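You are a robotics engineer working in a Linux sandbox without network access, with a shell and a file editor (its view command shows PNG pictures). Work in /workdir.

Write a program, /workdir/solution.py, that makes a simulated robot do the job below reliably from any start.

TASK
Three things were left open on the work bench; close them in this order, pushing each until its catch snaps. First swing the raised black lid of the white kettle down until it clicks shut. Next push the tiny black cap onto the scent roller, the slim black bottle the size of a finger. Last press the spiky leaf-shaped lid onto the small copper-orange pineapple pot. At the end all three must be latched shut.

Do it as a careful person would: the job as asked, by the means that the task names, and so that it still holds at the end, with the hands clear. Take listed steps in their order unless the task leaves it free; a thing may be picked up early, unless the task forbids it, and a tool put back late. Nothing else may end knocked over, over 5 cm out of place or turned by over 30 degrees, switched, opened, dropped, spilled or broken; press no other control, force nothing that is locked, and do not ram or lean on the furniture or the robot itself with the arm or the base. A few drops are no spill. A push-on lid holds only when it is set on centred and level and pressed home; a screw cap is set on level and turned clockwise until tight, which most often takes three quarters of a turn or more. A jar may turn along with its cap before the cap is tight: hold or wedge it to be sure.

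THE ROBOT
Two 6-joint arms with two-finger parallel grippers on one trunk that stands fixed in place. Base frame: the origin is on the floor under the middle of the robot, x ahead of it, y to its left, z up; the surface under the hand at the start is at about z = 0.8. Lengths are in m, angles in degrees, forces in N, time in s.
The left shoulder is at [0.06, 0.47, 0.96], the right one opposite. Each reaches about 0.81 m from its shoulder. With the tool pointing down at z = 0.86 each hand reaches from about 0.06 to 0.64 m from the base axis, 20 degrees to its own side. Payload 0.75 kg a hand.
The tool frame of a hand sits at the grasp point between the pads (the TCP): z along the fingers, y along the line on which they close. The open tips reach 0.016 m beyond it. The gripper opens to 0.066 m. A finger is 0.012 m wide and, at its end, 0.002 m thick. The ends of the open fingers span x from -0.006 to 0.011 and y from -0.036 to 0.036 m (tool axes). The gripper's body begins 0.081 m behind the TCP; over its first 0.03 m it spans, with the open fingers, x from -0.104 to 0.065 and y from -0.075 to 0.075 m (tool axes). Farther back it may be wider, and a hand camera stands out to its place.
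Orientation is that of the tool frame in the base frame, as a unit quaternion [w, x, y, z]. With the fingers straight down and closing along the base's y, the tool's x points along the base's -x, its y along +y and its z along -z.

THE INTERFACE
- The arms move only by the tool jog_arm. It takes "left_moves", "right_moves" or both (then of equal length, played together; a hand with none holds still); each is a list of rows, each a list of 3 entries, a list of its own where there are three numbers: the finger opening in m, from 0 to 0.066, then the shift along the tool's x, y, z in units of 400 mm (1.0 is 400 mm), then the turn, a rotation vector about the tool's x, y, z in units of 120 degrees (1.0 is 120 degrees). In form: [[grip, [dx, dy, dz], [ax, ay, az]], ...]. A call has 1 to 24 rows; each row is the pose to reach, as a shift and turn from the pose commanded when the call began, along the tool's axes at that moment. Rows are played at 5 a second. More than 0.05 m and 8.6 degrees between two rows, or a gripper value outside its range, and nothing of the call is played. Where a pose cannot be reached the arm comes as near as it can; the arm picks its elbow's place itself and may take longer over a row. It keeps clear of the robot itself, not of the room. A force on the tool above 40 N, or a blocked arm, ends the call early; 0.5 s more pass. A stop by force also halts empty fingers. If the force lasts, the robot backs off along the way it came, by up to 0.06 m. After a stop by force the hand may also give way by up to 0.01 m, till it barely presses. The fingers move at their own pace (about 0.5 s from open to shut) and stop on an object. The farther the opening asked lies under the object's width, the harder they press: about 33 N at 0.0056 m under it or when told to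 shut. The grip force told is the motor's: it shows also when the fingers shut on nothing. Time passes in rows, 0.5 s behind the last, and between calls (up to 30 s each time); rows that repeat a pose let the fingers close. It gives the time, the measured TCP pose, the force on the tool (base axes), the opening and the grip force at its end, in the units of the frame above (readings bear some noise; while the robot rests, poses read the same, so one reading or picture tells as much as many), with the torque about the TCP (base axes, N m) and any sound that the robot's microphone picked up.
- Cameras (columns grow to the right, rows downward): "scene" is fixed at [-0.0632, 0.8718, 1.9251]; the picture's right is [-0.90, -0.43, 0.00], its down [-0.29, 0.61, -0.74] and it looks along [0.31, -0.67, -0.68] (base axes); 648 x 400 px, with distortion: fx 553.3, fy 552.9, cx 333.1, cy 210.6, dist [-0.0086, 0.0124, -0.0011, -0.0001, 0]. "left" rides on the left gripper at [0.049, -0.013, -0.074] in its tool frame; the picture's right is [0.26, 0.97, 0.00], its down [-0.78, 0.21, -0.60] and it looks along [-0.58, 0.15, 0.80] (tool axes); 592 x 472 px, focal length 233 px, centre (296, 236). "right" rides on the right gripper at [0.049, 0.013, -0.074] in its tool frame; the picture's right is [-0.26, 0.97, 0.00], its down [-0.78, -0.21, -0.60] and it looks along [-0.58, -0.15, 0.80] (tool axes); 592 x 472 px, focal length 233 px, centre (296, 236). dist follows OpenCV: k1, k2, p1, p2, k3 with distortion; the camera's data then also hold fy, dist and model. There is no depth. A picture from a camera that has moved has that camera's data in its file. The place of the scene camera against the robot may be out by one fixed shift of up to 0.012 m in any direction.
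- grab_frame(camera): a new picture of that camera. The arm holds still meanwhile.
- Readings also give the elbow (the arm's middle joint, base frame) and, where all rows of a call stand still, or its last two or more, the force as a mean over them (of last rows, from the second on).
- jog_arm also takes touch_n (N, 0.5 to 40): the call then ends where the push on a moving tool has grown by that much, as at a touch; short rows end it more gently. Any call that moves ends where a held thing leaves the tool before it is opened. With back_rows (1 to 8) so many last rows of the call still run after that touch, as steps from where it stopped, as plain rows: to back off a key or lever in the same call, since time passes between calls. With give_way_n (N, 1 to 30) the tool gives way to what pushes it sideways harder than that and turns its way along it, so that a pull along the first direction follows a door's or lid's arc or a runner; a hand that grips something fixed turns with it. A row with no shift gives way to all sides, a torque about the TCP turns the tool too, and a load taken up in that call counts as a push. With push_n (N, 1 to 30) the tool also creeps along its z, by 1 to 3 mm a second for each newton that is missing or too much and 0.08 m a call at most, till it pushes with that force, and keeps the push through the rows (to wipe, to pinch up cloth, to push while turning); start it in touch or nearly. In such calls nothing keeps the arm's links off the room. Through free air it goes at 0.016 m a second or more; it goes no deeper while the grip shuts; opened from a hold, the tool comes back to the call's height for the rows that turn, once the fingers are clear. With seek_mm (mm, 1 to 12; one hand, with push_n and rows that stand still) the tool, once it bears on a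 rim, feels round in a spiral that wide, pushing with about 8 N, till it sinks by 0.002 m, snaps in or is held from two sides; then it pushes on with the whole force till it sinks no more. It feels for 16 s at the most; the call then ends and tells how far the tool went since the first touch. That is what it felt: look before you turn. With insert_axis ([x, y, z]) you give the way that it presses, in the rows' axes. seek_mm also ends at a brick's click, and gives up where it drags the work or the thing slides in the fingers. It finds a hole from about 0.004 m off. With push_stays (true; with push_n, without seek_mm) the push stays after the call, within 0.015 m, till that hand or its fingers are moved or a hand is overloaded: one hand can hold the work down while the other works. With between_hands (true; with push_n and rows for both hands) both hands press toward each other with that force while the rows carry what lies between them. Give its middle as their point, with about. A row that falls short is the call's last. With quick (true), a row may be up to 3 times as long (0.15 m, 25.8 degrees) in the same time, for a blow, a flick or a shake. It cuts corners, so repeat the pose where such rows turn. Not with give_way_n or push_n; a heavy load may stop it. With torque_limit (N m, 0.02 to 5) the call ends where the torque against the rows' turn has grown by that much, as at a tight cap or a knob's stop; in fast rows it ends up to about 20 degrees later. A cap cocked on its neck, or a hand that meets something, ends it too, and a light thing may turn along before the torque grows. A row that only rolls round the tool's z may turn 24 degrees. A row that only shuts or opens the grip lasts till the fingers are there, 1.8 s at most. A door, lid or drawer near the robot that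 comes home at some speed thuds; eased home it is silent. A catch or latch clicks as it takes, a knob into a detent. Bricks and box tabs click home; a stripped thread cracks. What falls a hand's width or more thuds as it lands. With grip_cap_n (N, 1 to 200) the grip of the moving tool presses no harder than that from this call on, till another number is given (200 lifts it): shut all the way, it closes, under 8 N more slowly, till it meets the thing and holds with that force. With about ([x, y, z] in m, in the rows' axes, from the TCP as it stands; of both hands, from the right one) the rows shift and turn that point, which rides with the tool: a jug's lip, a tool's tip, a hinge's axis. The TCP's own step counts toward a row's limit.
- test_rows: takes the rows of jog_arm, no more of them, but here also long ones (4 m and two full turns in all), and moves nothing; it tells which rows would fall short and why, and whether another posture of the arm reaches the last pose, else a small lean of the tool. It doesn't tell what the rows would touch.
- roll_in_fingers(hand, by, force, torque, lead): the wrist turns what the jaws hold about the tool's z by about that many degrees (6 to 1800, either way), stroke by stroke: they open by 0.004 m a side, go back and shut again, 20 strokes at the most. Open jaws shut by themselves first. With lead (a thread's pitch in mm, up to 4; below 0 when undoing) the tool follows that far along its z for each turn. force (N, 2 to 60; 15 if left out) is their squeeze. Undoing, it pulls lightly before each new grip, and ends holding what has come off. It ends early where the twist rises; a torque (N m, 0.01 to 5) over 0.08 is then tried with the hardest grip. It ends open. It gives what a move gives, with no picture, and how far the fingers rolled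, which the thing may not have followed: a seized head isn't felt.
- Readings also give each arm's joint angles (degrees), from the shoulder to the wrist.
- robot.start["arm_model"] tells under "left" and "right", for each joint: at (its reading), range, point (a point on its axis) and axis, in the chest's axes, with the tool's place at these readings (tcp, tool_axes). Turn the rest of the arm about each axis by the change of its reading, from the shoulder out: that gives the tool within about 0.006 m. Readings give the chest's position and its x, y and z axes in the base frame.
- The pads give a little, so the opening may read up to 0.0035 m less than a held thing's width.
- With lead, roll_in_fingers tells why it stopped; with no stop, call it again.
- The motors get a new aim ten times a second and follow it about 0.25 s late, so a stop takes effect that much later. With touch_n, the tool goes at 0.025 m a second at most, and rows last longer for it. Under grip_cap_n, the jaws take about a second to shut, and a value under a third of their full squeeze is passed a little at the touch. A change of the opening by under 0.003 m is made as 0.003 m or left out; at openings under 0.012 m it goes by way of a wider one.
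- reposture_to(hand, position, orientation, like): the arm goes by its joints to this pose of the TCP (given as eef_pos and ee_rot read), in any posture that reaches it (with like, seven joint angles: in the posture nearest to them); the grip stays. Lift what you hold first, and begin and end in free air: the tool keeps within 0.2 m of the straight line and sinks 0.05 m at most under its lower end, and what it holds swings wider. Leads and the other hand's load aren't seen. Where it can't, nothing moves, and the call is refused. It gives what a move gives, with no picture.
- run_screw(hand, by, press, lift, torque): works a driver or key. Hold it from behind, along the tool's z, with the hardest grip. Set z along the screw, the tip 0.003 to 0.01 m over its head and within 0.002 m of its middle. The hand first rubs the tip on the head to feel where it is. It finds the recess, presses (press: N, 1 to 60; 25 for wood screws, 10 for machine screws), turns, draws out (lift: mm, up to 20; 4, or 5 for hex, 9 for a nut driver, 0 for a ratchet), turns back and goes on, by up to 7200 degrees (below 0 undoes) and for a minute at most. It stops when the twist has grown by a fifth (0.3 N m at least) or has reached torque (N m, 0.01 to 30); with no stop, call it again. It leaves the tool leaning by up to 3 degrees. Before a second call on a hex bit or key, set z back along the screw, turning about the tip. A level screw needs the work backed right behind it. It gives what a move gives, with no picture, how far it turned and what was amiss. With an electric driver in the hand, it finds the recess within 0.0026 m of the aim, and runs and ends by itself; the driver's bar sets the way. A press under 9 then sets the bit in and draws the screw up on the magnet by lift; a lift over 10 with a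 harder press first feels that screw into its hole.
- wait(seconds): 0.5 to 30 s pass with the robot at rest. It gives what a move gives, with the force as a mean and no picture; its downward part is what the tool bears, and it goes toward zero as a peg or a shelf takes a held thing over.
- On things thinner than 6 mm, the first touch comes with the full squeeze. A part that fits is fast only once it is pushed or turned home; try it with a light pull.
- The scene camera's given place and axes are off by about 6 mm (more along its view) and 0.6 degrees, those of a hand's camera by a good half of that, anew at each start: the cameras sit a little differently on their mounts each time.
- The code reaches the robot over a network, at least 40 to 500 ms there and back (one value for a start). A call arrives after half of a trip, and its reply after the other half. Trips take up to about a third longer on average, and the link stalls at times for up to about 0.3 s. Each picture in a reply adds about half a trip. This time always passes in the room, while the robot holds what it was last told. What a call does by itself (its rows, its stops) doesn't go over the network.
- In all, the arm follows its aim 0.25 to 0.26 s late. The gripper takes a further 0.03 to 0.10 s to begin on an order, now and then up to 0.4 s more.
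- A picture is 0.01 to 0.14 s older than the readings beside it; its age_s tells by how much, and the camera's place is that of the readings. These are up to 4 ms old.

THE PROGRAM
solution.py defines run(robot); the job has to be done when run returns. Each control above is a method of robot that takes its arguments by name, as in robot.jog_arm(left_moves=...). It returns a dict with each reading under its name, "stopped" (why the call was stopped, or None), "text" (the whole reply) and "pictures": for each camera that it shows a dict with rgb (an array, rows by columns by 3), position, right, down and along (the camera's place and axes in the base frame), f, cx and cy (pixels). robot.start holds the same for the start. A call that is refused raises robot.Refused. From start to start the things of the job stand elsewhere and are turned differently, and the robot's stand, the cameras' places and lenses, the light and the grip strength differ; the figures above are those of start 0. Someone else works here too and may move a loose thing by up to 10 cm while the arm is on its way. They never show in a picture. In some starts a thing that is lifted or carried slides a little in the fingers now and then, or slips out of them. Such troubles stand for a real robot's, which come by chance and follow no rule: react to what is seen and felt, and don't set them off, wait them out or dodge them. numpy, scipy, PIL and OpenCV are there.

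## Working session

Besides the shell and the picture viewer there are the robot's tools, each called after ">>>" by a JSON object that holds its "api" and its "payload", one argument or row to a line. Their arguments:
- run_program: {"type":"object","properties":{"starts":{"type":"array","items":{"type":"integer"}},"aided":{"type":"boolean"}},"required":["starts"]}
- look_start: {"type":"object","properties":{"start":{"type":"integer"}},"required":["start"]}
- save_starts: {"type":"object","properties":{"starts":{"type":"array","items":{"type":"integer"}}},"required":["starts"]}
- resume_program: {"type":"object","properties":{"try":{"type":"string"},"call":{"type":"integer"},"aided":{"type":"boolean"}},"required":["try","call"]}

Start 0 reads:
t: 0.0
left_eef_pos: [0.2999, 0.4698, 1.1788]
left_ee_rot: [-0.003, -0.001, 1.0, 0.001]
left_ft_force: [0.1, -0.3, 0.7]
left_torque: [0.0, -0.03, -0.02]
left_gripper_width: 0.066
left_gripper_force: 0.1
left_joint angles: [0.1, -18.0, 0.0, 85.5, -0.1, 112.8, 0.1]
left_elbow: [0.024, 0.4702, 1.2642]
right_eef_pos: [0.2862, -0.2083, 1.1823]
right_ee_rot: [-0.004, -0.001, 1.0, -0.004]
right_ft_force: [0.1, -0.4, -0.6]
right_torque: [0.01, -0.02, -0.04]
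right_gripper_width: 0.066
right_gripper_force: 0.0
right_joint angles: [49.1, 3.2, 0.0, 62.1, 0.1, 115.5, 49.0]
right_elbow: [0.1101, -0.4131, 1.2559]
chest position: [0.0001, 0.0001, 0.96]
chest axes: [[1.0, 0.0, 0.0], [0.0, 1.0, 0.0], [0.0, 0.0, 1.0]]
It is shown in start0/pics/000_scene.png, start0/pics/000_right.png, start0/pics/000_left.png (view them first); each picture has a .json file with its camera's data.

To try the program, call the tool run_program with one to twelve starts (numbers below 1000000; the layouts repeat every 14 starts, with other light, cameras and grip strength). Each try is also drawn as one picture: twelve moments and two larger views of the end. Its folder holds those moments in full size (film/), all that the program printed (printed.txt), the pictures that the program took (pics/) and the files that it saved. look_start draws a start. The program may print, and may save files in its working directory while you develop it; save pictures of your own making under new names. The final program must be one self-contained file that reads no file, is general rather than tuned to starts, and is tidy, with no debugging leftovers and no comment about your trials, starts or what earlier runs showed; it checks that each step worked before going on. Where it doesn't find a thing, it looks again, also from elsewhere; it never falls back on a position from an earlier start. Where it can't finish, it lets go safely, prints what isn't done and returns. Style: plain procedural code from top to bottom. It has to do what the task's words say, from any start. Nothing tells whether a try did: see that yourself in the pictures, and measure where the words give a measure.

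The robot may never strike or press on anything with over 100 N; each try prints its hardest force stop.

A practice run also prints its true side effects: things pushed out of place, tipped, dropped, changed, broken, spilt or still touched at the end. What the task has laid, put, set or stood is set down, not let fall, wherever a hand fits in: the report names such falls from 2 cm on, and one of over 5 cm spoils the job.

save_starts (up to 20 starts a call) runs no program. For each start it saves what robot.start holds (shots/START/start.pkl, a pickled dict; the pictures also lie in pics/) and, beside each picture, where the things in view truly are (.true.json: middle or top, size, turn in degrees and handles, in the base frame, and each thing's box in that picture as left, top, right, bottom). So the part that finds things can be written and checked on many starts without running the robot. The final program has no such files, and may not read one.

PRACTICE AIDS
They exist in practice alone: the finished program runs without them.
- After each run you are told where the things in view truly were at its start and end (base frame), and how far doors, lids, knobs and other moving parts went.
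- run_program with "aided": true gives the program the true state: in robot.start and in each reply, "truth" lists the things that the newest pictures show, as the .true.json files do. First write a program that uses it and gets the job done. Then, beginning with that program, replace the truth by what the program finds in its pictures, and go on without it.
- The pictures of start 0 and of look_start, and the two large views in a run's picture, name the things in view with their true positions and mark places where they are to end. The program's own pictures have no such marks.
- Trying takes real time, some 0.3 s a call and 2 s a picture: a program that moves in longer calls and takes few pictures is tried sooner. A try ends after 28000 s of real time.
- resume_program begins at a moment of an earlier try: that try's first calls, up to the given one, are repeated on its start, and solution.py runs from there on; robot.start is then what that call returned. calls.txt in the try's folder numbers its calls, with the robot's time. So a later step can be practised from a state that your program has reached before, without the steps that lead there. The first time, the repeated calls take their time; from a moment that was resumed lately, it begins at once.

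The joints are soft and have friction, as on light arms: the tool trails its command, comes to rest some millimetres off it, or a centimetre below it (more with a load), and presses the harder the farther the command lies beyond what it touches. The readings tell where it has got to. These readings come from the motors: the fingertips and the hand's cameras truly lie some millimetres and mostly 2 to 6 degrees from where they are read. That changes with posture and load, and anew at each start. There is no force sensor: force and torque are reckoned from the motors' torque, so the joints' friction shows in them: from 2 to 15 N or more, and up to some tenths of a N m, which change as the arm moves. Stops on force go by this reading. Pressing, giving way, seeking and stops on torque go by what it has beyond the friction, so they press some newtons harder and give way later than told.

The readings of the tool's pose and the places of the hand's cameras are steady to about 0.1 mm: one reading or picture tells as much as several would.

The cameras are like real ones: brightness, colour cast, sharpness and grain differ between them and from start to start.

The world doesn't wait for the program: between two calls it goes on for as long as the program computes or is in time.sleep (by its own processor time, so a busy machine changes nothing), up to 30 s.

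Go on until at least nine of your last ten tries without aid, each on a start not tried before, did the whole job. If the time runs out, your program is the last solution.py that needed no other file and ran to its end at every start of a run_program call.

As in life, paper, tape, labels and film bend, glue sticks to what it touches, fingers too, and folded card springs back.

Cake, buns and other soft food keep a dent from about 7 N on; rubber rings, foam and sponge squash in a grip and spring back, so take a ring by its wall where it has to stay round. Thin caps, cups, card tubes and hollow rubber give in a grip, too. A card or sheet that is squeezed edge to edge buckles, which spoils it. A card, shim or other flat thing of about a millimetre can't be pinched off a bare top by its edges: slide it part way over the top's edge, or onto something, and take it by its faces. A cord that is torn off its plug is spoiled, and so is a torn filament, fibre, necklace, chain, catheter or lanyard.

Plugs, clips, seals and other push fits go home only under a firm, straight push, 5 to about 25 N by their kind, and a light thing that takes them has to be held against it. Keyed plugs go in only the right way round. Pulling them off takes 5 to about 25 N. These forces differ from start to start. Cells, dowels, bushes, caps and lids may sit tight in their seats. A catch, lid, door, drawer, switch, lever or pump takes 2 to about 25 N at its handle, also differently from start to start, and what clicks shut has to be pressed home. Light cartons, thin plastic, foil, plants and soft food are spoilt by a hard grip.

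```bash
cd /workdir; ls -laR . | head -50; cat start0/pics/*.json
```

```text
.:
total 16
drwxr-xr-x  4 agent agent 4096 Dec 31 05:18 .
drwxr-xr-x 22 root  root  4096 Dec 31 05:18 ..
drwxr-xr-x  2 agent agent 4096 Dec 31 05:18 pics
drwxr-xr-x  3 agent agent 4096 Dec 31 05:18 start0

./pics:
total 8
drwxr-xr-x 2 agent agent 4096 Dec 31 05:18 .
drwxr-xr-x 4 agent agent 4096 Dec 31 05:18 ..

./start0:
total 12
drwxr-xr-x 3 agent agent 4096 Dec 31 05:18 .
drwxr-xr-x 4 agent agent 4096 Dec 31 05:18 ..
drwxr-xr-x 2 agent agent 4096 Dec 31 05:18 pics

./start0/pics:
total 1044
drwxr-xr-x 2 agent agent   4096 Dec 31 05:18 .
drwxr-xr-x 3 agent agent   4096 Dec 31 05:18 ..
-rw-r--r-- 1 agent agent    197 Jan  1  1970 000_left.json
-rw-r--r-- 1 agent agent 361152 Jan  1  1970 000_left.png
-rw-r--r-- 1 agent agent    200 Jan  1  1970 000_right.json
-rw-r--r-- 1 agent agent 312536 Jan  1  1970 000_right.png
-rw-r--r-- 1 agent agent    279 Jan  1  1970 000_scene.json
-rw-r--r-- 1 agent agent 367156 Jan  1  1970 000_scene.png
{"position": [0.2511, 0.4564, 1.2535], "right": [-0.2573, 0.9664, 0.0025], "down": [0.7771, 0.2053, 0.595], "along": [0.5745, 0.1551, -0.8037], "f": 232.6, "cx": 296.0, "cy": 236.0, "age_s": 0.042}{"position": [0.2387, -0.1952, 1.2567], "right": [0.2541, 0.9672, -0.0082], "down": [0.7792, -0.1997, 0.5941], "along": [0.573, -0.1573, -0.8043], "f": 232.6, "cx": 296.0, "cy": 236.0, "age_s": 0.045}{"position": [-0.0632, 0.8718, 1.9251], "right": [-0.9047, -0.426, 0.0], "down": [-0.2876, 0.6108, -0.7377], "along": [0.3143, -0.6674, -0.6751], "f": 553.3, "cx": 333.1, "cy": 210.6, "fy": 552.9, "dist": [-0.0086, 0.0124, -0.0011, -0.0001, 0], "model": "radial", "age_s": 0.064}
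```

View /workdir/start0/pics/000_scene.png

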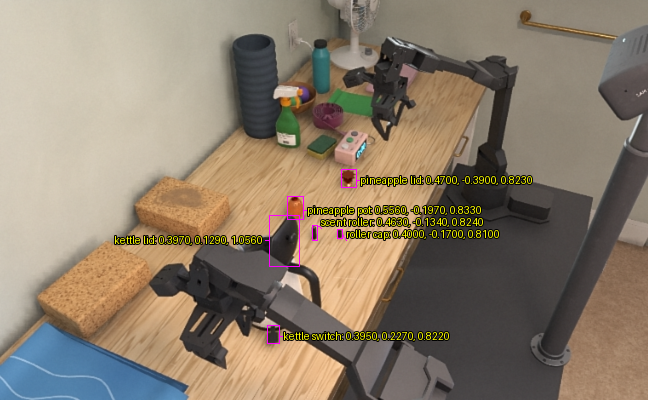

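View /workdir/start0/pics/000_right.png

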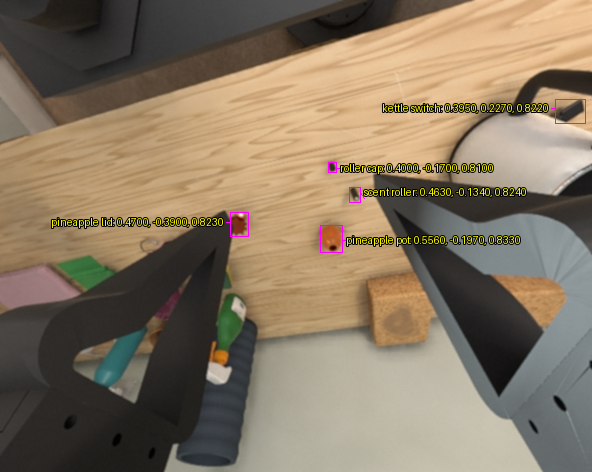

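View /workdir/start0/pics/000_left.png

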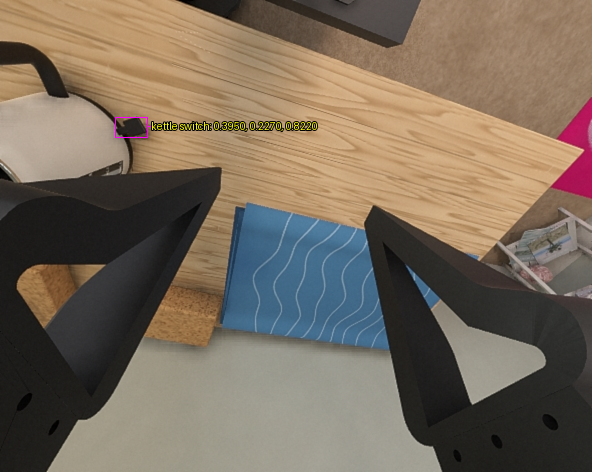

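>>> {"api": "save_starts", "payload": {
  "starts": [0,1,2,3,4,5,6,7,8,9,10,11,12,13,14,15,16,17,18,19]
}}

```text
shots/0: start.pkl, pics/000_scene.true.json, pics/000_right.true.json, pics/000_left.true.json
shots/1: start.pkl, pics/000_scene.true.json, pics/000_right.true.json, pics/000_left.true.json
shots/2: start.pkl, pics/000_scene.true.json, pics/000_right.true.json, pics/000_left.true.json
shots/3: start.pkl, pics/000_scene.true.json, pics/000_right.true.json, pics/000_left.true.json
shots/4: start.pkl, pics/000_scene.true.json, pics/000_right.true.json, pics/000_left.true.json
shots/5: start.pkl, pics/000_scene.true.json, pics/000_right.true.json, pics/000_left.true.json
shots/6: start.pkl, pics/000_scene.true.json, pics/000_right.true.json, pics/000_left.true.json
shots/7: start.pkl, pics/000_scene.true.json, pics/000_right.true.json, pics/000_left.true.json
shots/8: start.pkl, pics/000_scene.true.json, pics/000_right.true.json, pics/000_left.true.json
shots/9: start.pkl, pics/000_scene.true.json, pics/000_right.true.json, pics/000_left.true.json
shots/10: start.pkl, pics/000_scene.true.json, pics/000_right.true.json, pics/000_left.true.json
shots/11: start.pkl, pics/000_scene.true.json, pics/000_right.true.json, pics/000_left.true.json
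shots/12: start.pkl, pics/000_scene.true.json, pics/000_right.true.json, pics/000_left.true.json
shots/13: start.pkl, pics/000_scene.true.json, pics/000_right.true.json, pics/000_left.true.json
shots/14: start.pkl, pics/000_scene.true.json, pics/000_right.true.json, pics/000_left.true.json
shots/15: start.pkl, pics/000_scene.true.json, pics/000_right.true.json, pics/000_left.true.json
shots/16: start.pkl, pics/000_scene.true.json, pics/000_right.true.json, pics/000_left.true.json
shots/17: start.pkl, pics/000_scene.true.json, pics/000_right.true.json, pics/000_left.true.json
shots/18: start.pkl, pics/000_scene.true.json, pics/000_right.true.json, pics/000_left.true.json
shots/19: start.pkl, pics/000_scene.true.json, pics/000_right.true.json, pics/000_left.true.json
```

```bash
cd /workdir; ls shots/0 shots/0/pics; cat shots/0/pics/*.true.json; python3 -c "
import pickle
d=pickle.load(open('shots/0/start.pkl','rb'))
for k,v in d.items():
    if k=='pictures':
        for c,p in v.items(): print(c,{a:(b if a!='rgb' else b.shape) for a,b in p.items()})
    else: print(k,v)
"; nproc; free -g; python3 -V; pip list 2>/dev/null
```

```text
shots/0:
pics
start.pkl

shots/0/pics:
000_left.json
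000_left.png
000_left.true.json
000_right.json
000_right.png
000_right.true.json
000_scene.json
000_scene.png
000_scene.true.json
{"time_s": 0.0, "things": [{"name": "kettle lid", "centre": [0.397, 0.129, 1.056], "handles": [[0.376, 0.13, 1.076]], "moves": "turns", "axis": [0.0, -1.0, 0.0], "pivot": [0.388, 0.13, 0.999], "now": 81.9, "shut_open": [0.0, 82.0]}, {"name": "scent roller", "centre": [0.463, -0.134, 0.824], "size": [0.014, 0.014, 0.048], "yaw": -42.0, "tilt": 0, "foot_top_z": [0.8, 0.848]}, {"name": "pineapple pot", "centre": [0.556, -0.197, 0.833], "size": [0.045, 0.043, 0.066], "yaw": 177.0, "tilt": 0, "foot_top_z": [0.8, 0.866]}, {"name": "roller cap", "centre": [0.4, -0.17, 0.81], "size": [0.014, 0.014, 0.021], "yaw": 0.0, "tilt": 0, "foot_top_z": [0.8, 0.821]}, {"name": "pineapple lid", "centre": [0.47, -0.39, 0.823], "size": [0.044, 0.044, 0.046], "yaw": 0.0, "tilt": 0, "foot_top_z": [0.8, 0.846]}, {"name": "kettle switch", "centre": [0.395, 0.227, 0.822], "handles": [[0.392, 0.231, 0.826]], "moves": "turns", "axis": [-0.87, -0.5, 0.0], "pivot": [0.414, 0.193, 0.822], "now": -0.0, "shut_open": [0.0, 14.0], "box": [115, 117, 147, 137]}]}{"time_s": 0.0, "things": [{"name": "kettle lid", "centre": [0.397, 0.129, 1.056], "handles": [[0.376, 0.13, 1.076]], "moves": "turns", "axis": [0.0, -1.0, 0.0], "pivot": [0.388, 0.13, 0.999], "now": 81.9, "shut_open": [0.0, 82.0]}, {"name": "scent roller", "centre": [0.463, -0.134, 0.824], "size": [0.014, 0.014, 0.048], "yaw": -42.0, "tilt": 0, "foot_top_z": [0.8, 0.848], "box": [349, 187, 360, 202]}, {"name": "pineapple pot", "centre": [0.556, -0.197, 0.833], "size": [0.045, 0.043, 0.066], "yaw": 177.0, "tilt": 0, "foot_top_z": [0.8, 0.866], "box": [320, 225, 342, 252]}, {"name": "roller cap", "centre": [0.4, -0.17, 0.81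], "size": [0.014, 0.014, 0.021], "yaw": 0.0, "tilt": 0, "foot_top_z": [0.8, 0.821], "box": [328, 162, 336, 172]}, {"name": "pineapple lid", "centre": [0.47, -0.39, 0.823], "size": [0.044, 0.044, 0.046], "yaw": 0.0, "tilt": 0, "foot_top_z": [0.8, 0.846], "box": [230, 212, 248, 236]}, {"name": "kettle switch", "centre": [0.395, 0.227, 0.822], "handles": [[0.392, 0.231, 0.826]], "moves": "turns", "axis": [-0.87, -0.5, 0.0], "pivot": [0.414, 0.193, 0.822], "now": -0.0, "shut_open": [0.0, 14.0], "box": [555, 99, 585, 123]}]}{"time_s": 0.0, "things": [{"name": "kettle lid", "centre": [0.397, 0.129, 1.056], "handles": [[0.376, 0.13, 1.076]], "moves": "turns", "axis": [0.0, -1.0, 0.0], "pivot": [0.388, 0.13, 0.999], "now": 81.9, "shut_open": [0.0, 82.0], "box": [269, 215, 299, 266]}, {"name": "scent roller", "centre": [0.463, -0.134, 0.824], "size": [0.014, 0.014, 0.048], "yaw": -42.0, "tilt": 0, "foot_top_z": [0.8, 0.848], "box": [312, 225, 317, 240]}, {"name": "pineapple pot", "centre": [0.556, -0.197, 0.833], "size": [0.045, 0.043, 0.066], "yaw": 177.0, "tilt": 0, "foot_top_z": [0.8, 0.866], "box": [287, 196, 303, 219]}, {"name": "roller cap", "centre": [0.4, -0.17, 0.81], "size": [0.014, 0.014, 0.021], "yaw": 0.0, "tilt": 0, "foot_top_z": [0.8, 0.821], "box": [337, 229, 342, 238]}, {"name": "pineapple lid", "centre": [0.47, -0.39, 0.823], "size": [0.044, 0.044, 0.046], "yaw": 0.0, "tilt": 0, "foot_top_z": [0.8, 0.846], "box": [341, 169, 356, 187]}, {"name": "kettle switch", "centre": [0.395, 0.227, 0.822], "handles": [[0.392, 0.231, 0.826]], "moves": "turns", "axis": [-0.87, -0.5, 0.0], "pivot": [0.414, 0.193, 0.822], "now": -0.0, "shut_open": [0.0, 14.0], "box": [267, 325, 279, 343]}]}stopped None
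text t: 0.0
left_eef_pos: [0.2999, 0.4698, 1.1788]
left_ee_rot: [-0.003, -0.001, 1.0, 0.001]
left_ft_force: [0.1, -0.3, 0.7]
left_torque: [0.0, -0.03, -0.02]
left_gripper_width: 0.066
left_gripper_force: 0.1
left_joint angles: [0.1, -18.0, 0.0, 85.5, -0.1, 112.8, 0.1]
left_elbow: [0.024, 0.4702, 1.2642]
right_eef_pos: [0.2862, -0.2083, 1.1823]
right_ee_rot: [-0.004, -0.001, 1.0, -0.004]
right_ft_force: [0.1, -0.4, -0.6]
right_torque: [0.01, -0.02, -0.04]
right_gripper_width: 0.066
right_gripper_force: 0.0
right_joint angles: [49.1, 3.2, 0.0, 62.1, 0.1, 115.5, 49.0]
right_elbow: [0.1101, -0.4131, 1.2559]
chest position: [0.0001, 0.0001, 0.96]
chest axes: [[1.0, 0.0, 0.0], [0.0, 1.0, 0.0], [0.0, 0.0, 1.0]]
t 0.0
left_eef_pos [0.2999, 0.4698, 1.1788]
left_ee_rot [-0.003, -0.001, 1.0, 0.001]
left_ft_force [0.1, -0.3, 0.7]
left_torque [0.0, -0.03, -0.02]
left_gripper_width 0.066
left_gripper_force 0.1
left_joint angles [0.1, -18.0, 0.0, 85.5, -0.1, 112.8, 0.1]
left_elbow [0.024, 0.4702, 1.2642]
right_eef_pos [0.2862, -0.2083, 1.1823]
right_ee_rot [-0.004, -0.001, 1.0, -0.004]
right_ft_force [0.1, -0.4, -0.6]
right_torque [0.01, -0.02, -0.04]
right_gripper_width 0.066
right_gripper_force 0.0
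right_joint angles [49.1, 3.2, 0.0, 62.1, 0.1, 115.5, 49.0]
right_elbow [0.1101, -0.4131, 1.2559]
chest position [0.0001, 0.0001, 0.96]
chest axes [[1.0, 0.0, 0.0], [0.0, 1.0, 0.0], [0.0, 0.0, 1.0]]
scene {'position': array([-0.0632,  0.8718,  1.9251]), 'right': array([-0.9047, -0.426 ,  0.    ]), 'down': array([-0.2876,  0.6108, -0.7377]), 'along': array([ 0.3143, -0.6674, -0.6751]), 'f': 553.3, 'cx': 333.1, 'cy': 210.6, 'fy': 552.9, 'dist': array([-0.0086,  0.0124, -0.0011, -0.0001,  0.    ]), 'model': 'radial', 'age_s': 0.064, 'rgb': (400, 648, 3)}
right {'position': array([ 0.2387, -0.1952,  1.2567]), 'right': array([ 0.2541,  0.9672, -0.0082]), 'down': array([ 0.7792, -0.1997,  0.5941]), 'along': array([ 0.573 , -0.1573, -0.8043]), 'f': 232.6, 'cx': 296.0, 'cy': 236.0, 'age_s': 0.045, 'rgb': (472, 592, 3)}
left {'position': array([0.2511, 0.4564, 1.2535]), 'right': array([-0.2573,  0.9664,  0.0025]), 'down': array([0.7771, 0.2053, 0.595 ]), 'along': array([ 0.5745,  0.1551, -0.8037]), 'f': 232.6, 'cx': 296.0, 'cy': 236.0, 'age_s': 0.042, 'rgb': (472, 592, 3)}
arm_model {'left': {'at': [0.05, -17.97, 0.0, 85.5, -0.06, 112.82, 0.08], 'range': [[-175.0, 175.0], [-104.0, 70.0], [0.0, 0.0], [2.0, 178.0], [-175.0, 175.0], [-105.0, 126.0], [-175.0, 175.0]], 'point': [[0.06, 0.47, -0.0481], [0.06, 0.47, 0.0], [0.06, 0.47, 0.0], [0.0241, 0.47, 0.3037], [0.2089, 0.4699, 0.3802], [0.3013, 0.4698, 0.4184], [0.3006, 0.4699, 0.3137]], 'axis': [[0.0, 0.0, -1.0], [0.0009, 1.0, 0.0], [0.0, 0.0, 0.0], [0.0009, 1.0, 0.0], [-0.9241, 0.0009, -0.3822], [0.0005, 1.0, 0.001], [0.0061, -0.001, 1.0]], 'slides': [False, False, False, False, False, False, False], 'tcp': [0.3001, 0.47, 0.2187], 'tool_axes': [[-1.0, -0.0017, 0.0053], [-0.0016, 1.0, 0.001], [-0.0054, 0.001, -1.0]]}, 'right': {'at':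 [49.14, 3.15, 0.0, 62.06, 0.08, 115.47, 48.98], 'range': [[-175.0, 175.0], [-104.0, 70.0], [0.0, 0.0], [2.0, 178.0], [-175.0, 175.0], [-105.0, 126.0], [-175.0, 175.0]], 'point': [[0.06, -0.47, -0.048], [0.06, -0.47, 0.0], [0.06, -0.47, 0.0], [0.1097, -0.4125, 0.2963], [0.2285, -0.2752, 0.3801], [0.2879, -0.2066, 0.4221], [0.287, -0.2074, 0.3173]], 'axis': [[0.0, 0.0, 1.0], [-0.7563, 0.6542, 0.0], [0.0, 0.0, 0.0], [-0.7563, 0.6542, 0.0], [0.5939, 0.6866, 0.4193], [-0.7567, 0.6538, 0.0012], [-0.0087, -0.0081, -0.9999]], 'slides': [False, False, False, False, False, False, False], 'tcp': [0.2862, -0.2082, 0.2223], 'tool_axes': [[-1.0, -0.0025, 0.0079], [-0.0026, 1.0, -0.0081], [-0.0079, -0.0081, -0.9999]]}}
2
               total        used        free      shared  buff/cache   available
Mem:               3           0           3           0           0           3
Swap:              0           0           0
Python 3.13.15
```

```bash
cd /workdir; cat > truth.py <<'E'
import json,pickle,sys
for s in range(20):
    T={}
    for c in ['scene','left','right']:
        for t in json.load(open(f'shots/{s}/pics/000_{c}.true.json'))['things']:
            T.setdefault(t['name'],t)
    d=pickle.load(open(f'shots/{s}/start.pkl','rb'))
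    print('---',s,d['left_eef_pos'],d['right_eef_pos'],d['pictures']['scene']['position'],d['pictures']['scene']['along'],d['chest position'])
    for n,t in T.items():
        print('   ',n,{k:v for k,v in t.items() if k not in('name','box','moves')})
E
python3 truth.py; python3 -c "
import cv2,scipy,numpy,PIL;print(cv2.__version__,scipy.__version__,numpy.__version__)
import pkgutil;print([m.name for m in pkgutil.iter_modules() if 'site-packages' in str(m.module_finder)])"; which gcc cc g++
```

```text
--- 0 [0.2999, 0.4698, 1.1788] [0.2862, -0.2083, 1.1823] [-0.0632  0.8718  1.9251] [ 0.3143 -0.6674 -0.6751] [0.0001, 0.0001, 0.96]
    kettle lid {'centre': [0.397, 0.129, 1.056], 'handles': [[0.376, 0.13, 1.076]], 'axis': [0.0, -1.0, 0.0], 'pivot': [0.388, 0.13, 0.999], 'now': 81.9, 'shut_open': [0.0, 82.0]}
    scent roller {'centre': [0.463, -0.134, 0.824], 'size': [0.014, 0.014, 0.048], 'yaw': -42.0, 'tilt': 0, 'foot_top_z': [0.8, 0.848]}
    pineapple pot {'centre': [0.556, -0.197, 0.833], 'size': [0.045, 0.043, 0.066], 'yaw': 177.0, 'tilt': 0, 'foot_top_z': [0.8, 0.866]}
    roller cap {'centre': [0.4, -0.17, 0.81], 'size': [0.014, 0.014, 0.021], 'yaw': 0.0, 'tilt': 0, 'foot_top_z': [0.8, 0.821]}
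    pineapple lid {'centre': [0.47, -0.39, 0.823], 'size': [0.044, 0.044, 0.046], 'yaw': 0.0, 'tilt': 0, 'foot_top_z': [0.8, 0.846]}
    kettle switch {'centre': [0.395, 0.227, 0.822], 'handles': [[0.392, 0.231, 0.826]], 'axis': [-0.87, -0.5, 0.0], 'pivot': [0.414, 0.193, 0.822], 'now': -0.0, 'shut_open': [0.0, 14.0]}
--- 1 [0.3008, 0.47, 1.1582] [0.2715, -0.2279, 1.1831] [0.7994 0.6868 1.5907] [-0.5089 -0.683  -0.5239] [-0.0001, 0.0001, 0.96]
    kettle lid {'centre': [0.397, 0.129, 1.056], 'handles': [[0.376, 0.13, 1.076]], 'axis': [0.0, -1.0, 0.0], 'pivot': [0.388, 0.13, 0.999], 'now': 81.9, 'shut_open': [0.0, 82.0]}
    scent roller {'centre': [0.431, -0.202, 0.824], 'size': [0.014, 0.014, 0.048], 'yaw': 56.0, 'tilt': 0, 'foot_top_z': [0.8, 0.848]}
    pineapple pot {'centre': [0.595, -0.339, 0.833], 'size': [0.045, 0.043, 0.066], 'yaw': -110.0, 'tilt': 0, 'foot_top_z': [0.8, 0.866]}
    roller cap {'centre': [0.4, -0.17, 0.81], 'size': [0.014, 0.014, 0.021], 'yaw': 0.0, 'tilt': 0, 'foot_top_z': [0.8, 0.821]}
    kettle switch {'centre': [0.395, 0.227, 0.822], 'handles': [[0.392, 0.231, 0.826]], 'axis': [-0.87, -0.5, 0.0], 'pivot': [0.414, 0.193, 0.822], 'now': -0.0, 'shut_open': [0.0, 14.0]}
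    pineapple lid {'centre': [0.47, -0.39, 0.823], 'size': [0.044, 0.044, 0.046], 'yaw': 0.0, 'tilt': 0, 'foot_top_z': [0.8, 0.846]}
--- 2 [0.3008, 0.4705, 1.1781] [0.2948, -0.1967, 1.1827] [0.3436 0.6332 1.8018] [-0.053  -0.7026 -0.7096] [-0.0001, -0.0, 0.96]
    kettle lid {'centre': [0.397, 0.129, 1.056], 'handles': [[0.376, 0.13, 1.076]], 'axis': [0.0, -1.0, 0.0], 'pivot': [0.388, 0.13, 0.999], 'now': 81.9, 'shut_open': [0.0, 82.0]}
    scent roller {'centre': [0.341, -0.113, 0.824], 'size': [0.014, 0.014, 0.048], 'yaw': 92.0, 'tilt': 0, 'foot_top_z': [0.8, 0.848]}
    pineapple pot {'centre': [0.564, -0.354, 0.833], 'size': [0.045, 0.043, 0.066], 'yaw': 173.0, 'tilt': 0, 'foot_top_z': [0.8, 0.866]}
    roller cap {'centre': [0.4, -0.17, 0.81], 'size': [0.014, 0.014, 0.021], 'yaw': 0.0, 'tilt': 0, 'foot_top_z': [0.8, 0.821]}
    pineapple lid {'centre': [0.47, -0.39, 0.823], 'size': [0.044, 0.044, 0.046], 'yaw': 0.0, 'tilt': 0, 'foot_top_z': [0.8, 0.846]}
    kettle switch {'centre': [0.395, 0.227, 0.822], 'handles': [[0.392, 0.231, 0.826]], 'axis': [-0.87, -0.5, 0.0], 'pivot': [0.414, 0.193, 0.822], 'now': -0.0, 'shut_open': [0.0, 14.0]}
--- 3 [0.3005, 0.4699, 1.1579] [0.2814, -0.2154, 1.2064] [0.2867 0.6611 1.7497] [ 0.0094 -0.7474 -0.6643] [0.0001, 0.0003, 0.96]
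    kettle lid {'centre': [0.397, 0.129, 1.056], 'handles': [[0.376, 0.13, 1.076]], 'axis': [0.0, -1.0, 0.0], 'pivot': [0.388, 0.13, 0.999], 'now': 81.9, 'shut_open': [0.0, 82.0]}
    scent roller {'centre': [0.457, -0.239, 0.824], 'size': [0.014, 0.014, 0.048], 'yaw': 79.0, 'tilt': 0, 'foot_top_z': [0.8, 0.848]}
    pineapple pot {'centre': [0.565, -0.34, 0.833], 'size': [0.045, 0.043, 0.066], 'yaw': 0.0, 'tilt': 0, 'foot_top_z': [0.8, 0.866]}
    roller cap {'centre': [0.4, -0.17, 0.81], 'size': [0.014, 0.014, 0.021], 'yaw': 0.0, 'tilt': 0, 'foot_top_z': [0.8, 0.821]}
    kettle switch {'centre': [0.395, 0.227, 0.822], 'handles': [[0.392, 0.231, 0.826]], 'axis': [-0.87, -0.5, 0.0], 'pivot': [0.414, 0.193, 0.822], 'now': -0.0, 'shut_open': [0.0, 14.0]}
--- 4 [0.3006, 0.4697, 1.1582] [0.3109, -0.2807, 1.1835] [0.2898 0.6654 1.7349] [-0.0043 -0.7548 -0.656 ] [-0.0, -0.0001, 0.9599]
    kettle lid {'centre': [0.397, 0.129, 1.056], 'handles': [[0.376, 0.13, 1.076]], 'axis': [0.0, -1.0, 0.0], 'pivot': [0.388, 0.13, 0.999], 'now': 81.9, 'shut_open': [0.0, 82.0]}
    scent roller {'centre': [0.378, -0.141, 0.824], 'size': [0.014, 0.014, 0.048], 'yaw': 139.0, 'tilt': 0, 'foot_top_z': [0.8, 0.848]}
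    pineapple pot {'centre': [0.548, -0.314, 0.833], 'size': [0.045, 0.043, 0.066], 'yaw': 55.0, 'tilt': 0, 'foot_top_z': [0.8, 0.866]}
    roller cap {'centre': [0.4, -0.17, 0.81], 'size': [0.014, 0.014, 0.021], 'yaw': 0.0, 'tilt': 0, 'foot_top_z': [0.8, 0.821]}
    pineapple lid {'centre': [0.47, -0.39, 0.823], 'size': [0.044, 0.044, 0.046], 'yaw': 0.0, 'tilt': 0, 'foot_top_z': [0.8, 0.846]}
    kettle switch {'centre': [0.395, 0.227, 0.822], 'handles': [[0.392, 0.231, 0.826]], 'axis': [-0.87, -0.5, 0.0], 'pivot': [0.414, 0.193, 0.822], 'now': -0.0, 'shut_open': [0.0, 14.0]}
    add key {'centre': [0.531, -0.505, 0.859], 'axis': [0.0, 0.0, -1.0], 'now': -0.0, 'shut_open': [0.0, 0.002]}
--- 5 [0.3005, 0.4701, 1.1581] [0.3049, -0.2868, 1.1839] [0.0639 0.7176 1.6673] [ 0.2604 -0.7085 -0.6559] [-0.0001, 0.0001, 0.9599]
    kettle lid {'centre': [0.397, 0.129, 1.056], 'handles': [[0.376, 0.13, 1.076]], 'axis': [0.0, -1.0, 0.0], 'pivot': [0.388, 0.13, 0.999], 'now': 81.9, 'shut_open': [0.0, 82.0]}
    scent roller {'centre': [0.346, -0.065, 0.824], 'size': [0.014, 0.014, 0.048], 'yaw': -116.0, 'tilt': 0, 'foot_top_z': [0.8, 0.848]}
    pineapple pot {'centre': [0.544, -0.363, 0.833], 'size': [0.045, 0.043, 0.066], 'yaw': 29.0, 'tilt': 0, 'foot_top_z': [0.8, 0.866]}
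    roller cap {'centre': [0.4, -0.17, 0.81], 'size': [0.014, 0.014, 0.021], 'yaw': 0.0, 'tilt': 0, 'foot_top_z': [0.8, 0.821]}
    pineapple lid {'centre': [0.47, -0.39, 0.823], 'size': [0.044, 0.044, 0.046], 'yaw': 0.0, 'tilt': 0, 'foot_top_z': [0.8, 0.846]}
    kettle switch {'centre': [0.395, 0.227, 0.822], 'handles': [[0.392, 0.231, 0.826]], 'axis': [-0.87, -0.5, 0.0], 'pivot': [0.414, 0.193, 0.822], 'now': -0.0, 'shut_open': [0.0, 14.0]}
--- 6 [0.3006, 0.4703, 1.158] [0.2759, -0.2226, 1.206] [0.847  0.5862 1.6092] [-0.6094 -0.5677 -0.5535] [0.0, 0.0001, 0.96]
    kettle lid {'centre': [0.397, 0.129, 1.056], 'handles': [[0.376, 0.13, 1.076]], 'axis': [0.0, -1.0, 0.0], 'pivot': [0.388, 0.13, 0.999], 'now': 81.9, 'shut_open': [0.0, 82.0]}
    scent roller {'centre': [0.404, -0.094, 0.824], 'size': [0.014, 0.014, 0.048], 'yaw': -80.0, 'tilt': 0, 'foot_top_z': [0.8, 0.848]}
    pineapple pot {'centre': [0.54, -0.266, 0.833], 'size': [0.045, 0.043, 0.066], 'yaw': -36.0, 'tilt': 0, 'foot_top_z': [0.8, 0.866]}
    roller cap {'centre': [0.4, -0.17, 0.81], 'size': [0.014, 0.014, 0.021], 'yaw': 0.0, 'tilt': 0, 'foot_top_z': [0.8, 0.821]}
    kettle switch {'centre': [0.395, 0.227, 0.822], 'handles': [[0.392, 0.231, 0.826]], 'axis': [-0.87, -0.5, 0.0], 'pivot': [0.414, 0.193, 0.822], 'now': -0.0, 'shut_open': [0.0, 14.0]}
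--- 7 [0.3002, 0.47, 1.1583] [0.3069, -0.2848, 1.1836] [0.7198 0.4959 1.7846] [-0.4187 -0.5571 -0.7171] [0.0, 0.0001, 0.9599]
    kettle lid {'centre': [0.397, 0.079, 1.056], 'handles': [[0.376, 0.08, 1.076]], 'axis': [0.0, -1.0, 0.0], 'pivot': [0.388, 0.08, 0.999], 'now': 81.9, 'shut_open': [0.0, 82.0]}
    scent roller {'centre': [0.447, -0.278, 0.824], 'size': [0.014, 0.014, 0.048], 'yaw': -179.0, 'tilt': 0, 'foot_top_z': [0.8, 0.848]}
    pineapple pot {'centre': [0.513, -0.29, 0.833], 'size': [0.045, 0.043, 0.066], 'yaw': -40.0, 'tilt': 0, 'foot_top_z': [0.8, 0.866]}
    roller cap {'centre': [0.4, -0.22, 0.81], 'size': [0.014, 0.014, 0.021], 'yaw': 0.0, 'tilt': 0, 'foot_top_z': [0.8, 0.821]}
    pineapple lid {'centre': [0.47, -0.44, 0.823], 'size': [0.044, 0.044, 0.046], 'yaw': 0.0, 'tilt': 0, 'foot_top_z': [0.8, 0.846]}
--- 8 [0.3006, 0.4701, 1.1783] [0.2743, -0.2238, 1.1838] [0.8137 0.2921 1.8324] [-0.5527 -0.2842 -0.7834] [-0.0, 0.0001, 0.96]
    kettle lid {'centre': [0.397, 0.079, 1.056], 'handles': [[0.376, 0.08, 1.076]], 'axis': [0.0, -1.0, 0.0], 'pivot': [0.388, 0.08, 0.999], 'now': 81.9, 'shut_open': [0.0, 82.0]}
    scent roller {'centre': [0.482, -0.183, 0.824], 'size': [0.014, 0.014, 0.048], 'yaw': -174.0, 'tilt': 0, 'foot_top_z': [0.8, 0.848]}
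    pineapple pot {'centre': [0.506, -0.337, 0.833], 'size': [0.045, 0.043, 0.066], 'yaw': 94.0, 'tilt': 0, 'foot_top_z': [0.8, 0.866]}
    roller cap {'centre': [0.4, -0.22, 0.81], 'size': [0.014, 0.014, 0.021], 'yaw': 0.0, 'tilt': 0, 'foot_top_z': [0.8, 0.821]}
--- 9 [0.3003, 0.4695, 1.1776] [0.2912, -0.2018, 1.1826] [0.8106 0.3276 1.8069] [-0.4739 -0.3828 -0.793 ] [0.0002, -0.0, 0.9599]
    kettle lid {'centre': [0.397, 0.129, 1.056], 'handles': [[0.376, 0.13, 1.076]], 'axis': [0.0, -1.0, 0.0], 'pivot': [0.388, 0.13, 0.999], 'now': 81.9, 'shut_open': [0.0, 82.0]}
    scent roller {'centre': [0.48, 0.018, 0.824], 'size': [0.014, 0.014, 0.048], 'yaw': 26.0, 'tilt': 0, 'foot_top_z': [0.8, 0.848]}
    pineapple pot {'centre': [0.547, -0.218, 0.833], 'size': [0.045, 0.043, 0.066], 'yaw': 26.0, 'tilt': 0, 'foot_top_z': [0.8, 0.866]}
    roller cap {'centre': [0.4, -0.17, 0.81], 'size': [0.014, 0.014, 0.021], 'yaw': 0.0, 'tilt': 0, 'foot_top_z': [0.8, 0.821]}
    pineapple lid {'centre': [0.47, -0.39, 0.823], 'size': [0.044, 0.044, 0.046], 'yaw': 0.0, 'tilt': 0, 'foot_top_z': [0.8, 0.846]}
    kettle switch {'centre': [0.395, 0.227, 0.822], 'handles': [[0.392, 0.231, 0.826]], 'axis': [-0.87, -0.5, 0.0], 'pivot': [0.414, 0.193, 0.822], 'now': -0.0, 'shut_open': [0.0, 14.0]}
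--- 10 [0.2999, 0.4702, 1.1791] [0.2876, -0.2068, 1.1828] [ 0.798  -0.3663  1.7647] [-0.503   0.3564 -0.7874] [0.0, 0.0001, 0.9599]
    kettle lid {'centre': [0.397, 0.129, 1.056], 'handles': [[0.376, 0.13, 1.076]], 'axis': [0.0, -1.0, 0.0], 'pivot': [0.388, 0.13, 0.999], 'now': 81.9, 'shut_open': [0.0, 82.0]}
    scent roller {'centre': [0.415, -0.143, 0.824], 'size': [0.014, 0.014, 0.048], 'yaw': -92.0, 'tilt': 0, 'foot_top_z': [0.8, 0.848]}
    pineapple pot {'centre': [0.596, -0.206, 0.833], 'size': [0.045, 0.043, 0.066], 'yaw': 1.0, 'tilt': 0, 'foot_top_z': [0.8, 0.866]}
    roller cap {'centre': [0.4, -0.17, 0.81], 'size': [0.014, 0.014, 0.021], 'yaw': 0.0, 'tilt': 0, 'foot_top_z': [0.8, 0.821]}
    pineapple lid {'centre': [0.47, -0.39, 0.823], 'size': [0.044, 0.044, 0.046], 'yaw': 0.0, 'tilt': 0, 'foot_top_z': [0.8, 0.846]}
    kettle switch {'centre': [0.395, 0.227, 0.822], 'handles': [[0.392, 0.231, 0.826]], 'axis': [-0.87, -0.5, 0.0], 'pivot': [0.414, 0.193, 0.822], 'now': -0.0, 'shut_open': [0.0, 14.0]}
--- 11 [0.3006, 0.47, 1.158] [0.2945, -0.1982, 1.1829] [ 0.8213 -0.2631  1.7783] [-0.5356  0.2802 -0.7966] [0.0, -0.0001, 0.96]
    kettle lid {'centre': [0.397, 0.129, 1.056], 'handles': [[0.376, 0.13, 1.076]], 'axis': [0.0, -1.0, 0.0], 'pivot': [0.388, 0.13, 0.999], 'now': 81.9, 'shut_open': [0.0, 82.0]}
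    scent roller {'centre': [0.342, -0.105, 0.824], 'size': [0.014, 0.014, 0.048], 'yaw': -5.0, 'tilt': 0, 'foot_top_z': [0.8, 0.848]}
    pineapple pot {'centre': [0.479, -0.234, 0.833], 'size': [0.045, 0.043, 0.066], 'yaw': 75.0, 'tilt': 0, 'foot_top_z': [0.8, 0.866]}
    roller cap {'centre': [0.4, -0.17, 0.81], 'size': [0.014, 0.014, 0.021], 'yaw': 0.0, 'tilt': 0, 'foot_top_z': [0.8, 0.821]}
    kettle switch {'centre': [0.395, 0.227, 0.822], 'handles': [[0.392, 0.231, 0.826]], 'axis': [-0.87, -0.5, 0.0], 'pivot': [0.414, 0.193, 0.822], 'now': -0.0, 'shut_open': [0.0, 14.0]}
    pineapple lid {'centre': [0.47, -0.39, 0.823], 'size': [0.044, 0.044, 0.046], 'yaw': 0.0, 'tilt': 0, 'foot_top_z': [0.8, 0.846]}
--- 12 [0.3004, 0.4699, 1.1584] [0.2954, -0.1962, 1.1829] [ 0.7614 -0.667   1.5833] [-0.4621  0.6014 -0.6518] [-0.0, 0.0001, 0.96]
    kettle lid {'centre': [0.397, 0.129, 1.056], 'handles': [[0.376, 0.13, 1.076]], 'axis': [0.0, -1.0, 0.0], 'pivot': [0.388, 0.13, 0.999], 'now': 81.9, 'shut_open': [0.0, 82.0]}
    scent roller {'centre': [0.367, -0.145, 0.824], 'size': [0.014, 0.014, 0.048], 'yaw': -144.0, 'tilt': 0, 'foot_top_z': [0.8, 0.848]}
    pineapple pot {'centre': [0.616, -0.361, 0.833], 'size': [0.045, 0.043, 0.066], 'yaw': -178.0, 'tilt': 0, 'foot_top_z': [0.8, 0.866]}
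    roller cap {'centre': [0.4, -0.17, 0.81], 'size': [0.014, 0.014, 0.021], 'yaw': 0.0, 'tilt': 0, 'foot_top_z': [0.8, 0.821]}
    kettle switch {'centre': [0.395, 0.227, 0.822], 'handles': [[0.392, 0.231, 0.826]], 'axis': [-0.87, -0.5, 0.0], 'pivot': [0.414, 0.193, 0.822], 'now': -0.0, 'shut_open': [0.0, 14.0]}
    pineapple lid {'centre': [0.47, -0.39, 0.823], 'size': [0.044, 0.044, 0.046], 'yaw': 0.0, 'tilt': 0, 'foot_top_z': [0.8, 0.846]}
--- 13 [0.3005, 0.4704, 1.1579] [0.3023, -0.1854, 1.1825] [ 0.7992 -0.4391  1.7172] [-0.5135  0.4168 -0.7501] [0.0, 0.0001, 0.96]
    kettle lid {'centre': [0.397, 0.129, 1.056], 'handles': [[0.376, 0.13, 1.076]], 'axis': [0.0, -1.0, 0.0], 'pivot': [0.388, 0.13, 0.999], 'now': 81.9, 'shut_open': [0.0, 82.0]}
    scent roller {'centre': [0.372, -0.107, 0.824], 'size': [0.014, 0.014, 0.048], 'yaw': 99.0, 'tilt': 0, 'foot_top_z': [0.8, 0.848]}
    pineapple pot {'centre': [0.604, -0.221, 0.833], 'size': [0.045, 0.043, 0.066], 'yaw': 109.0, 'tilt': 0, 'foot_top_z': [0.8, 0.866]}
    roller cap {'centre': [0.4, -0.17, 0.81], 'size': [0.014, 0.014, 0.021], 'yaw': 0.0, 'tilt': 0, 'foot_top_z': [0.8, 0.821]}
    kettle switch {'centre': [0.395, 0.227, 0.822], 'handles': [[0.392, 0.231, 0.826]], 'axis': [-0.87, -0.5, 0.0], 'pivot': [0.414, 0.193, 0.822], 'now': -0.0, 'shut_open': [0.0, 14.0]}
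    pineapple lid {'centre': [0.47, -0.39, 0.823], 'size': [0.044, 0.044, 0.046], 'yaw': 0.0, 'tilt': 0, 'foot_top_z': [0.8, 0.846]}
--- 14 [0.3005, 0.4699, 1.1787] [0.2957, -0.1944, 1.1823] [-0.0623  0.6118  1.648 ] [ 0.4815 -0.6062 -0.633 ] [-0.0, -0.0001, 0.9598]
    kettle lid {'centre': [0.397, 0.129, 1.056], 'handles': [[0.376, 0.13, 1.076]], 'axis': [0.0, -1.0, 0.0], 'pivot': [0.388, 0.13, 0.999], 'now': 81.9, 'shut_open': [0.0, 82.0]}
    scent roller {'centre': [0.463, -0.134, 0.824], 'size': [0.014, 0.014, 0.048], 'yaw': -42.0, 'tilt': 0, 'foot_top_z': [0.8, 0.848]}
    pineapple pot {'centre': [0.556, -0.197, 0.833], 'size': [0.045, 0.043, 0.066], 'yaw': 177.0, 'tilt': 0, 'foot_top_z': [0.8, 0.866]}
    roller cap {'centre': [0.4, -0.17, 0.81], 'size': [0.014, 0.014, 0.021], 'yaw': 0.0, 'tilt': 0, 'foot_top_z': [0.8, 0.821]}
    pineapple lid {'centre': [0.47, -0.39, 0.823], 'size': [0.044, 0.044, 0.046], 'yaw': 0.0, 'tilt': 0, 'foot_top_z': [0.8, 0.846]}
    kettle switch {'centre': [0.395, 0.227, 0.822], 'handles': [[0.392, 0.231, 0.826]], 'axis': [-0.87, -0.5, 0.0], 'pivot': [0.414, 0.193, 0.822], 'now': -0.0, 'shut_open': [0.0, 14.0]}
--- 15 [0.3005, 0.4699, 1.1584] [0.2969, -0.1935, 1.1825] [0.7623 0.6558 1.6535] [-0.4568 -0.6435 -0.6141] [-0.0003, -0.0, 0.96]
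    kettle lid {'centre': [0.397, 0.129, 1.056], 'handles': [[0.376, 0.13, 1.076]], 'axis': [0.0, -1.0, 0.0], 'pivot': [0.388, 0.13, 0.999], 'now': 81.9, 'shut_open': [0.0, 82.0]}
    scent roller {'centre': [0.431, -0.202, 0.824], 'size': [0.014, 0.014, 0.048], 'yaw': 56.0, 'tilt': 0, 'foot_top_z': [0.8, 0.848]}
    pineapple pot {'centre': [0.595, -0.339, 0.833], 'size': [0.045, 0.043, 0.066], 'yaw': -110.0, 'tilt': 0, 'foot_top_z': [0.8, 0.866]}
    roller cap {'centre': [0.4, -0.17, 0.81], 'size': [0.014, 0.014, 0.021], 'yaw': 0.0, 'tilt': 0, 'foot_top_z': [0.8, 0.821]}
    kettle switch {'centre': [0.395, 0.227, 0.822], 'handles': [[0.392, 0.231, 0.826]], 'axis': [-0.87, -0.5, 0.0], 'pivot': [0.414, 0.193, 0.822], 'now': -0.0, 'shut_open': [0.0, 14.0]}
    pineapple lid {'centre': [0.47, -0.39, 0.823], 'size': [0.044, 0.044, 0.046], 'yaw': 0.0, 'tilt': 0, 'foot_top_z': [0.8, 0.846]}
--- 16 [0.3005, 0.4705, 1.1783] [0.2882, -0.2062, 1.1827] [-0.3315 -0.5916  1.9721] [ 0.5624  0.4512 -0.6929] [-0.0, -0.0, 0.9599]
    kettle lid {'centre': [0.397, 0.129, 1.056], 'handles': [[0.376, 0.13, 1.076]], 'axis': [0.0, -1.0, 0.0], 'pivot': [0.388, 0.13, 0.999], 'now': 81.9, 'shut_open': [0.0, 82.0]}
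    scent roller {'centre': [0.341, -0.113, 0.824], 'size': [0.014, 0.014, 0.048], 'yaw': 92.0, 'tilt': 0, 'foot_top_z': [0.8, 0.848]}
    pineapple pot {'centre': [0.564, -0.354, 0.833], 'size': [0.045, 0.043, 0.066], 'yaw': 173.0, 'tilt': 0, 'foot_top_z': [0.8, 0.866]}
    roller cap {'centre': [0.4, -0.17, 0.81], 'size': [0.014, 0.014, 0.021], 'yaw': 0.0, 'tilt': 0, 'foot_top_z': [0.8, 0.821]}
    pineapple lid {'centre': [0.47, -0.39, 0.823], 'size': [0.044, 0.044, 0.046], 'yaw': 0.0, 'tilt': 0, 'foot_top_z': [0.8, 0.846]}
    kettle switch {'centre': [0.395, 0.227, 0.822], 'handles': [[0.392, 0.231, 0.826]], 'axis': [-0.87, -0.5, 0.0], 'pivot': [0.414, 0.193, 0.822], 'now': -0.0, 'shut_open': [0.0, 14.0]}
--- 17 [0.3008, 0.4698, 1.1789] [0.2683, -0.2315, 1.1833] [0.8413 0.5986 2.11  ] [-0.3953 -0.447  -0.8024] [-0.0, 0.0002, 0.9599]
    kettle lid {'centre': [0.397, 0.129, 1.056], 'handles': [[0.376, 0.13, 1.076]], 'axis': [0.0, -1.0, 0.0], 'pivot': [0.388, 0.13, 0.999], 'now': 81.9, 'shut_open': [0.0, 82.0]}
    scent roller {'centre': [0.457, -0.239, 0.824], 'size': [0.014, 0.014, 0.048], 'yaw': 79.0, 'tilt': 0, 'foot_top_z': [0.8, 0.848]}
    pineapple pot {'centre': [0.565, -0.34, 0.833], 'size': [0.045, 0.043, 0.066], 'yaw': 1.0, 'tilt': 0, 'foot_top_z': [0.8, 0.866]}
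    roller cap {'centre': [0.4, -0.17, 0.81], 'size': [0.014, 0.014, 0.021], 'yaw': 0.0, 'tilt': 0, 'foot_top_z': [0.8, 0.821]}
    pineapple lid {'centre': [0.47, -0.39, 0.823], 'size': [0.044, 0.044, 0.046], 'yaw': 0.0, 'tilt': 0, 'foot_top_z': [0.8, 0.846]}
    kettle switch {'centre': [0.395, 0.227, 0.822], 'handles': [[0.392, 0.231, 0.826]], 'axis': [-0.87, -0.5, 0.0], 'pivot': [0.414, 0.193, 0.822], 'now': -0.0, 'shut_open': [0.0, 14.0]}
--- 18 [0.3005, 0.4697, 1.1794] [0.297, -0.194, 1.1832] [0.2756 0.7667 2.1027] [ 0.0236 -0.6522 -0.7577] [-0.0001, 0.0, 0.9602]
    kettle lid {'centre': [0.397, 0.129, 1.056], 'handles': [[0.376, 0.13, 1.076]], 'axis': [0.0, -1.0, 0.0], 'pivot': [0.388, 0.13, 0.999], 'now': 81.9, 'shut_open': [0.0, 82.0]}
    scent roller {'centre': [0.378, -0.141, 0.824], 'size': [0.014, 0.014, 0.048], 'yaw': 139.0, 'tilt': 0, 'foot_top_z': [0.8, 0.848]}
    pineapple pot {'centre': [0.548, -0.314, 0.833], 'size': [0.045, 0.043, 0.066], 'yaw': 55.0, 'tilt': 0, 'foot_top_z': [0.8, 0.866]}
    roller cap {'centre': [0.4, -0.17, 0.81], 'size': [0.014, 0.014, 0.021], 'yaw': 0.0, 'tilt': 0, 'foot_top_z': [0.8, 0.821]}
    pineapple lid {'centre': [0.47, -0.39, 0.823], 'size': [0.044, 0.044, 0.046], 'yaw': 0.0, 'tilt': 0, 'foot_top_z': [0.8, 0.846]}
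    kettle switch {'centre': [0.395, 0.227, 0.822], 'handles': [[0.392, 0.231, 0.826]], 'axis': [-0.87, -0.5, 0.0], 'pivot': [0.414, 0.193, 0.822], 'now': -0.0, 'shut_open': [0.0, 14.0]}
--- 19 [0.3005, 0.4701, 1.158] [0.2774, -0.2206, 1.1836] [0.195  0.5797 1.8329] [ 0.1407 -0.6755 -0.7238] [-0.0, -0.0001, 0.96]
    kettle lid {'centre': [0.397, 0.129, 1.056], 'handles': [[0.376, 0.13, 1.076]], 'axis': [0.0, -1.0, 0.0], 'pivot': [0.388, 0.13, 0.999], 'now': 81.9, 'shut_open': [0.0, 82.0]}
    scent roller {'centre': [0.346, -0.065, 0.824], 'size': [0.014, 0.014, 0.048], 'yaw': -116.0, 'tilt': 0, 'foot_top_z': [0.8, 0.848]}
    pineapple pot {'centre': [0.544, -0.363, 0.833], 'size': [0.045, 0.043, 0.066], 'yaw': 29.0, 'tilt': 0, 'foot_top_z': [0.8, 0.866]}
    roller cap {'centre': [0.4, -0.17, 0.81], 'size': [0.014, 0.014, 0.021], 'yaw': 0.0, 'tilt': 0, 'foot_top_z': [0.8, 0.821]}
    kettle switch {'centre': [0.395, 0.227, 0.822], 'handles': [[0.392, 0.231, 0.826]], 'axis': [-0.87, -0.5, 0.0], 'pivot': [0.414, 0.193, 0.822], 'now': -0.0, 'shut_open': [0.0, 14.0]}
    pineapple lid {'centre': [0.47, -0.39, 0.823], 'size': [0.044, 0.044, 0.046], 'yaw': 0.0, 'tilt': 0, 'foot_top_z': [0.8, 0.846]}
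4.12.0 1.16.1 2.3.5
['OpenGL', 'PIL', 'absl', 'etils', 'fsspec', 'glfw', 'importlib_resources', 'mujoco', 'numpy', 'scipy', 'typing_extensions', 'zipp']which: no gcc in (/usr/local/sbin:/usr/local/bin:/usr/sbin:/usr/bin:/sbin:/bin)
which: no cc in (/usr/local/sbin:/usr/local/bin:/usr/sbin:/usr/bin:/sbin:/bin)
which: no g++ in (/usr/local/sbin:/usr/local/bin:/usr/sbin:/usr/bin:/sbin:/bin)
```

```bash
cd /workdir; mkdir -p v; python3 -c "
import pickle,numpy as np,cv2
for g in range(4):
    ims=[]
    for s in range(g*6,min(20,g*6+6)):
        d=pickle.load(open(f'shots/{s}/start.pkl','rb'))
        im=d['pictures']['scene']['rgb'][:,:,::-1].copy(); print(im.shape)
        im=cv2.resize(im,(648,400))
        cv2.putText(im,str(s),(5,25),0,1,(0,0,255),2); ims.append(im)
    while len(ims)<6: ims.append(ims[0]*0)
    cv2.imwrite(f'v/sc{g}.png',np.vstack([np.hstack(ims[i:i+2]) for i in (0,2,4)]))
"
```

```text
(400, 648, 3)
(400, 648, 3)
(400, 648, 3)
(400, 648, 3)
(400, 648, 3)
(400, 648, 3)
(400, 648, 3)
(400, 648, 3)
(400, 648, 3)
(400, 648, 3)
(400, 648, 3)
(400, 648, 3)
(400, 648, 3)
(400, 648, 3)
(400, 648, 3)
(400, 648, 3)
(400, 648, 3)
(400, 648, 3)
(400, 648, 3)
(400, 648, 3)
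```

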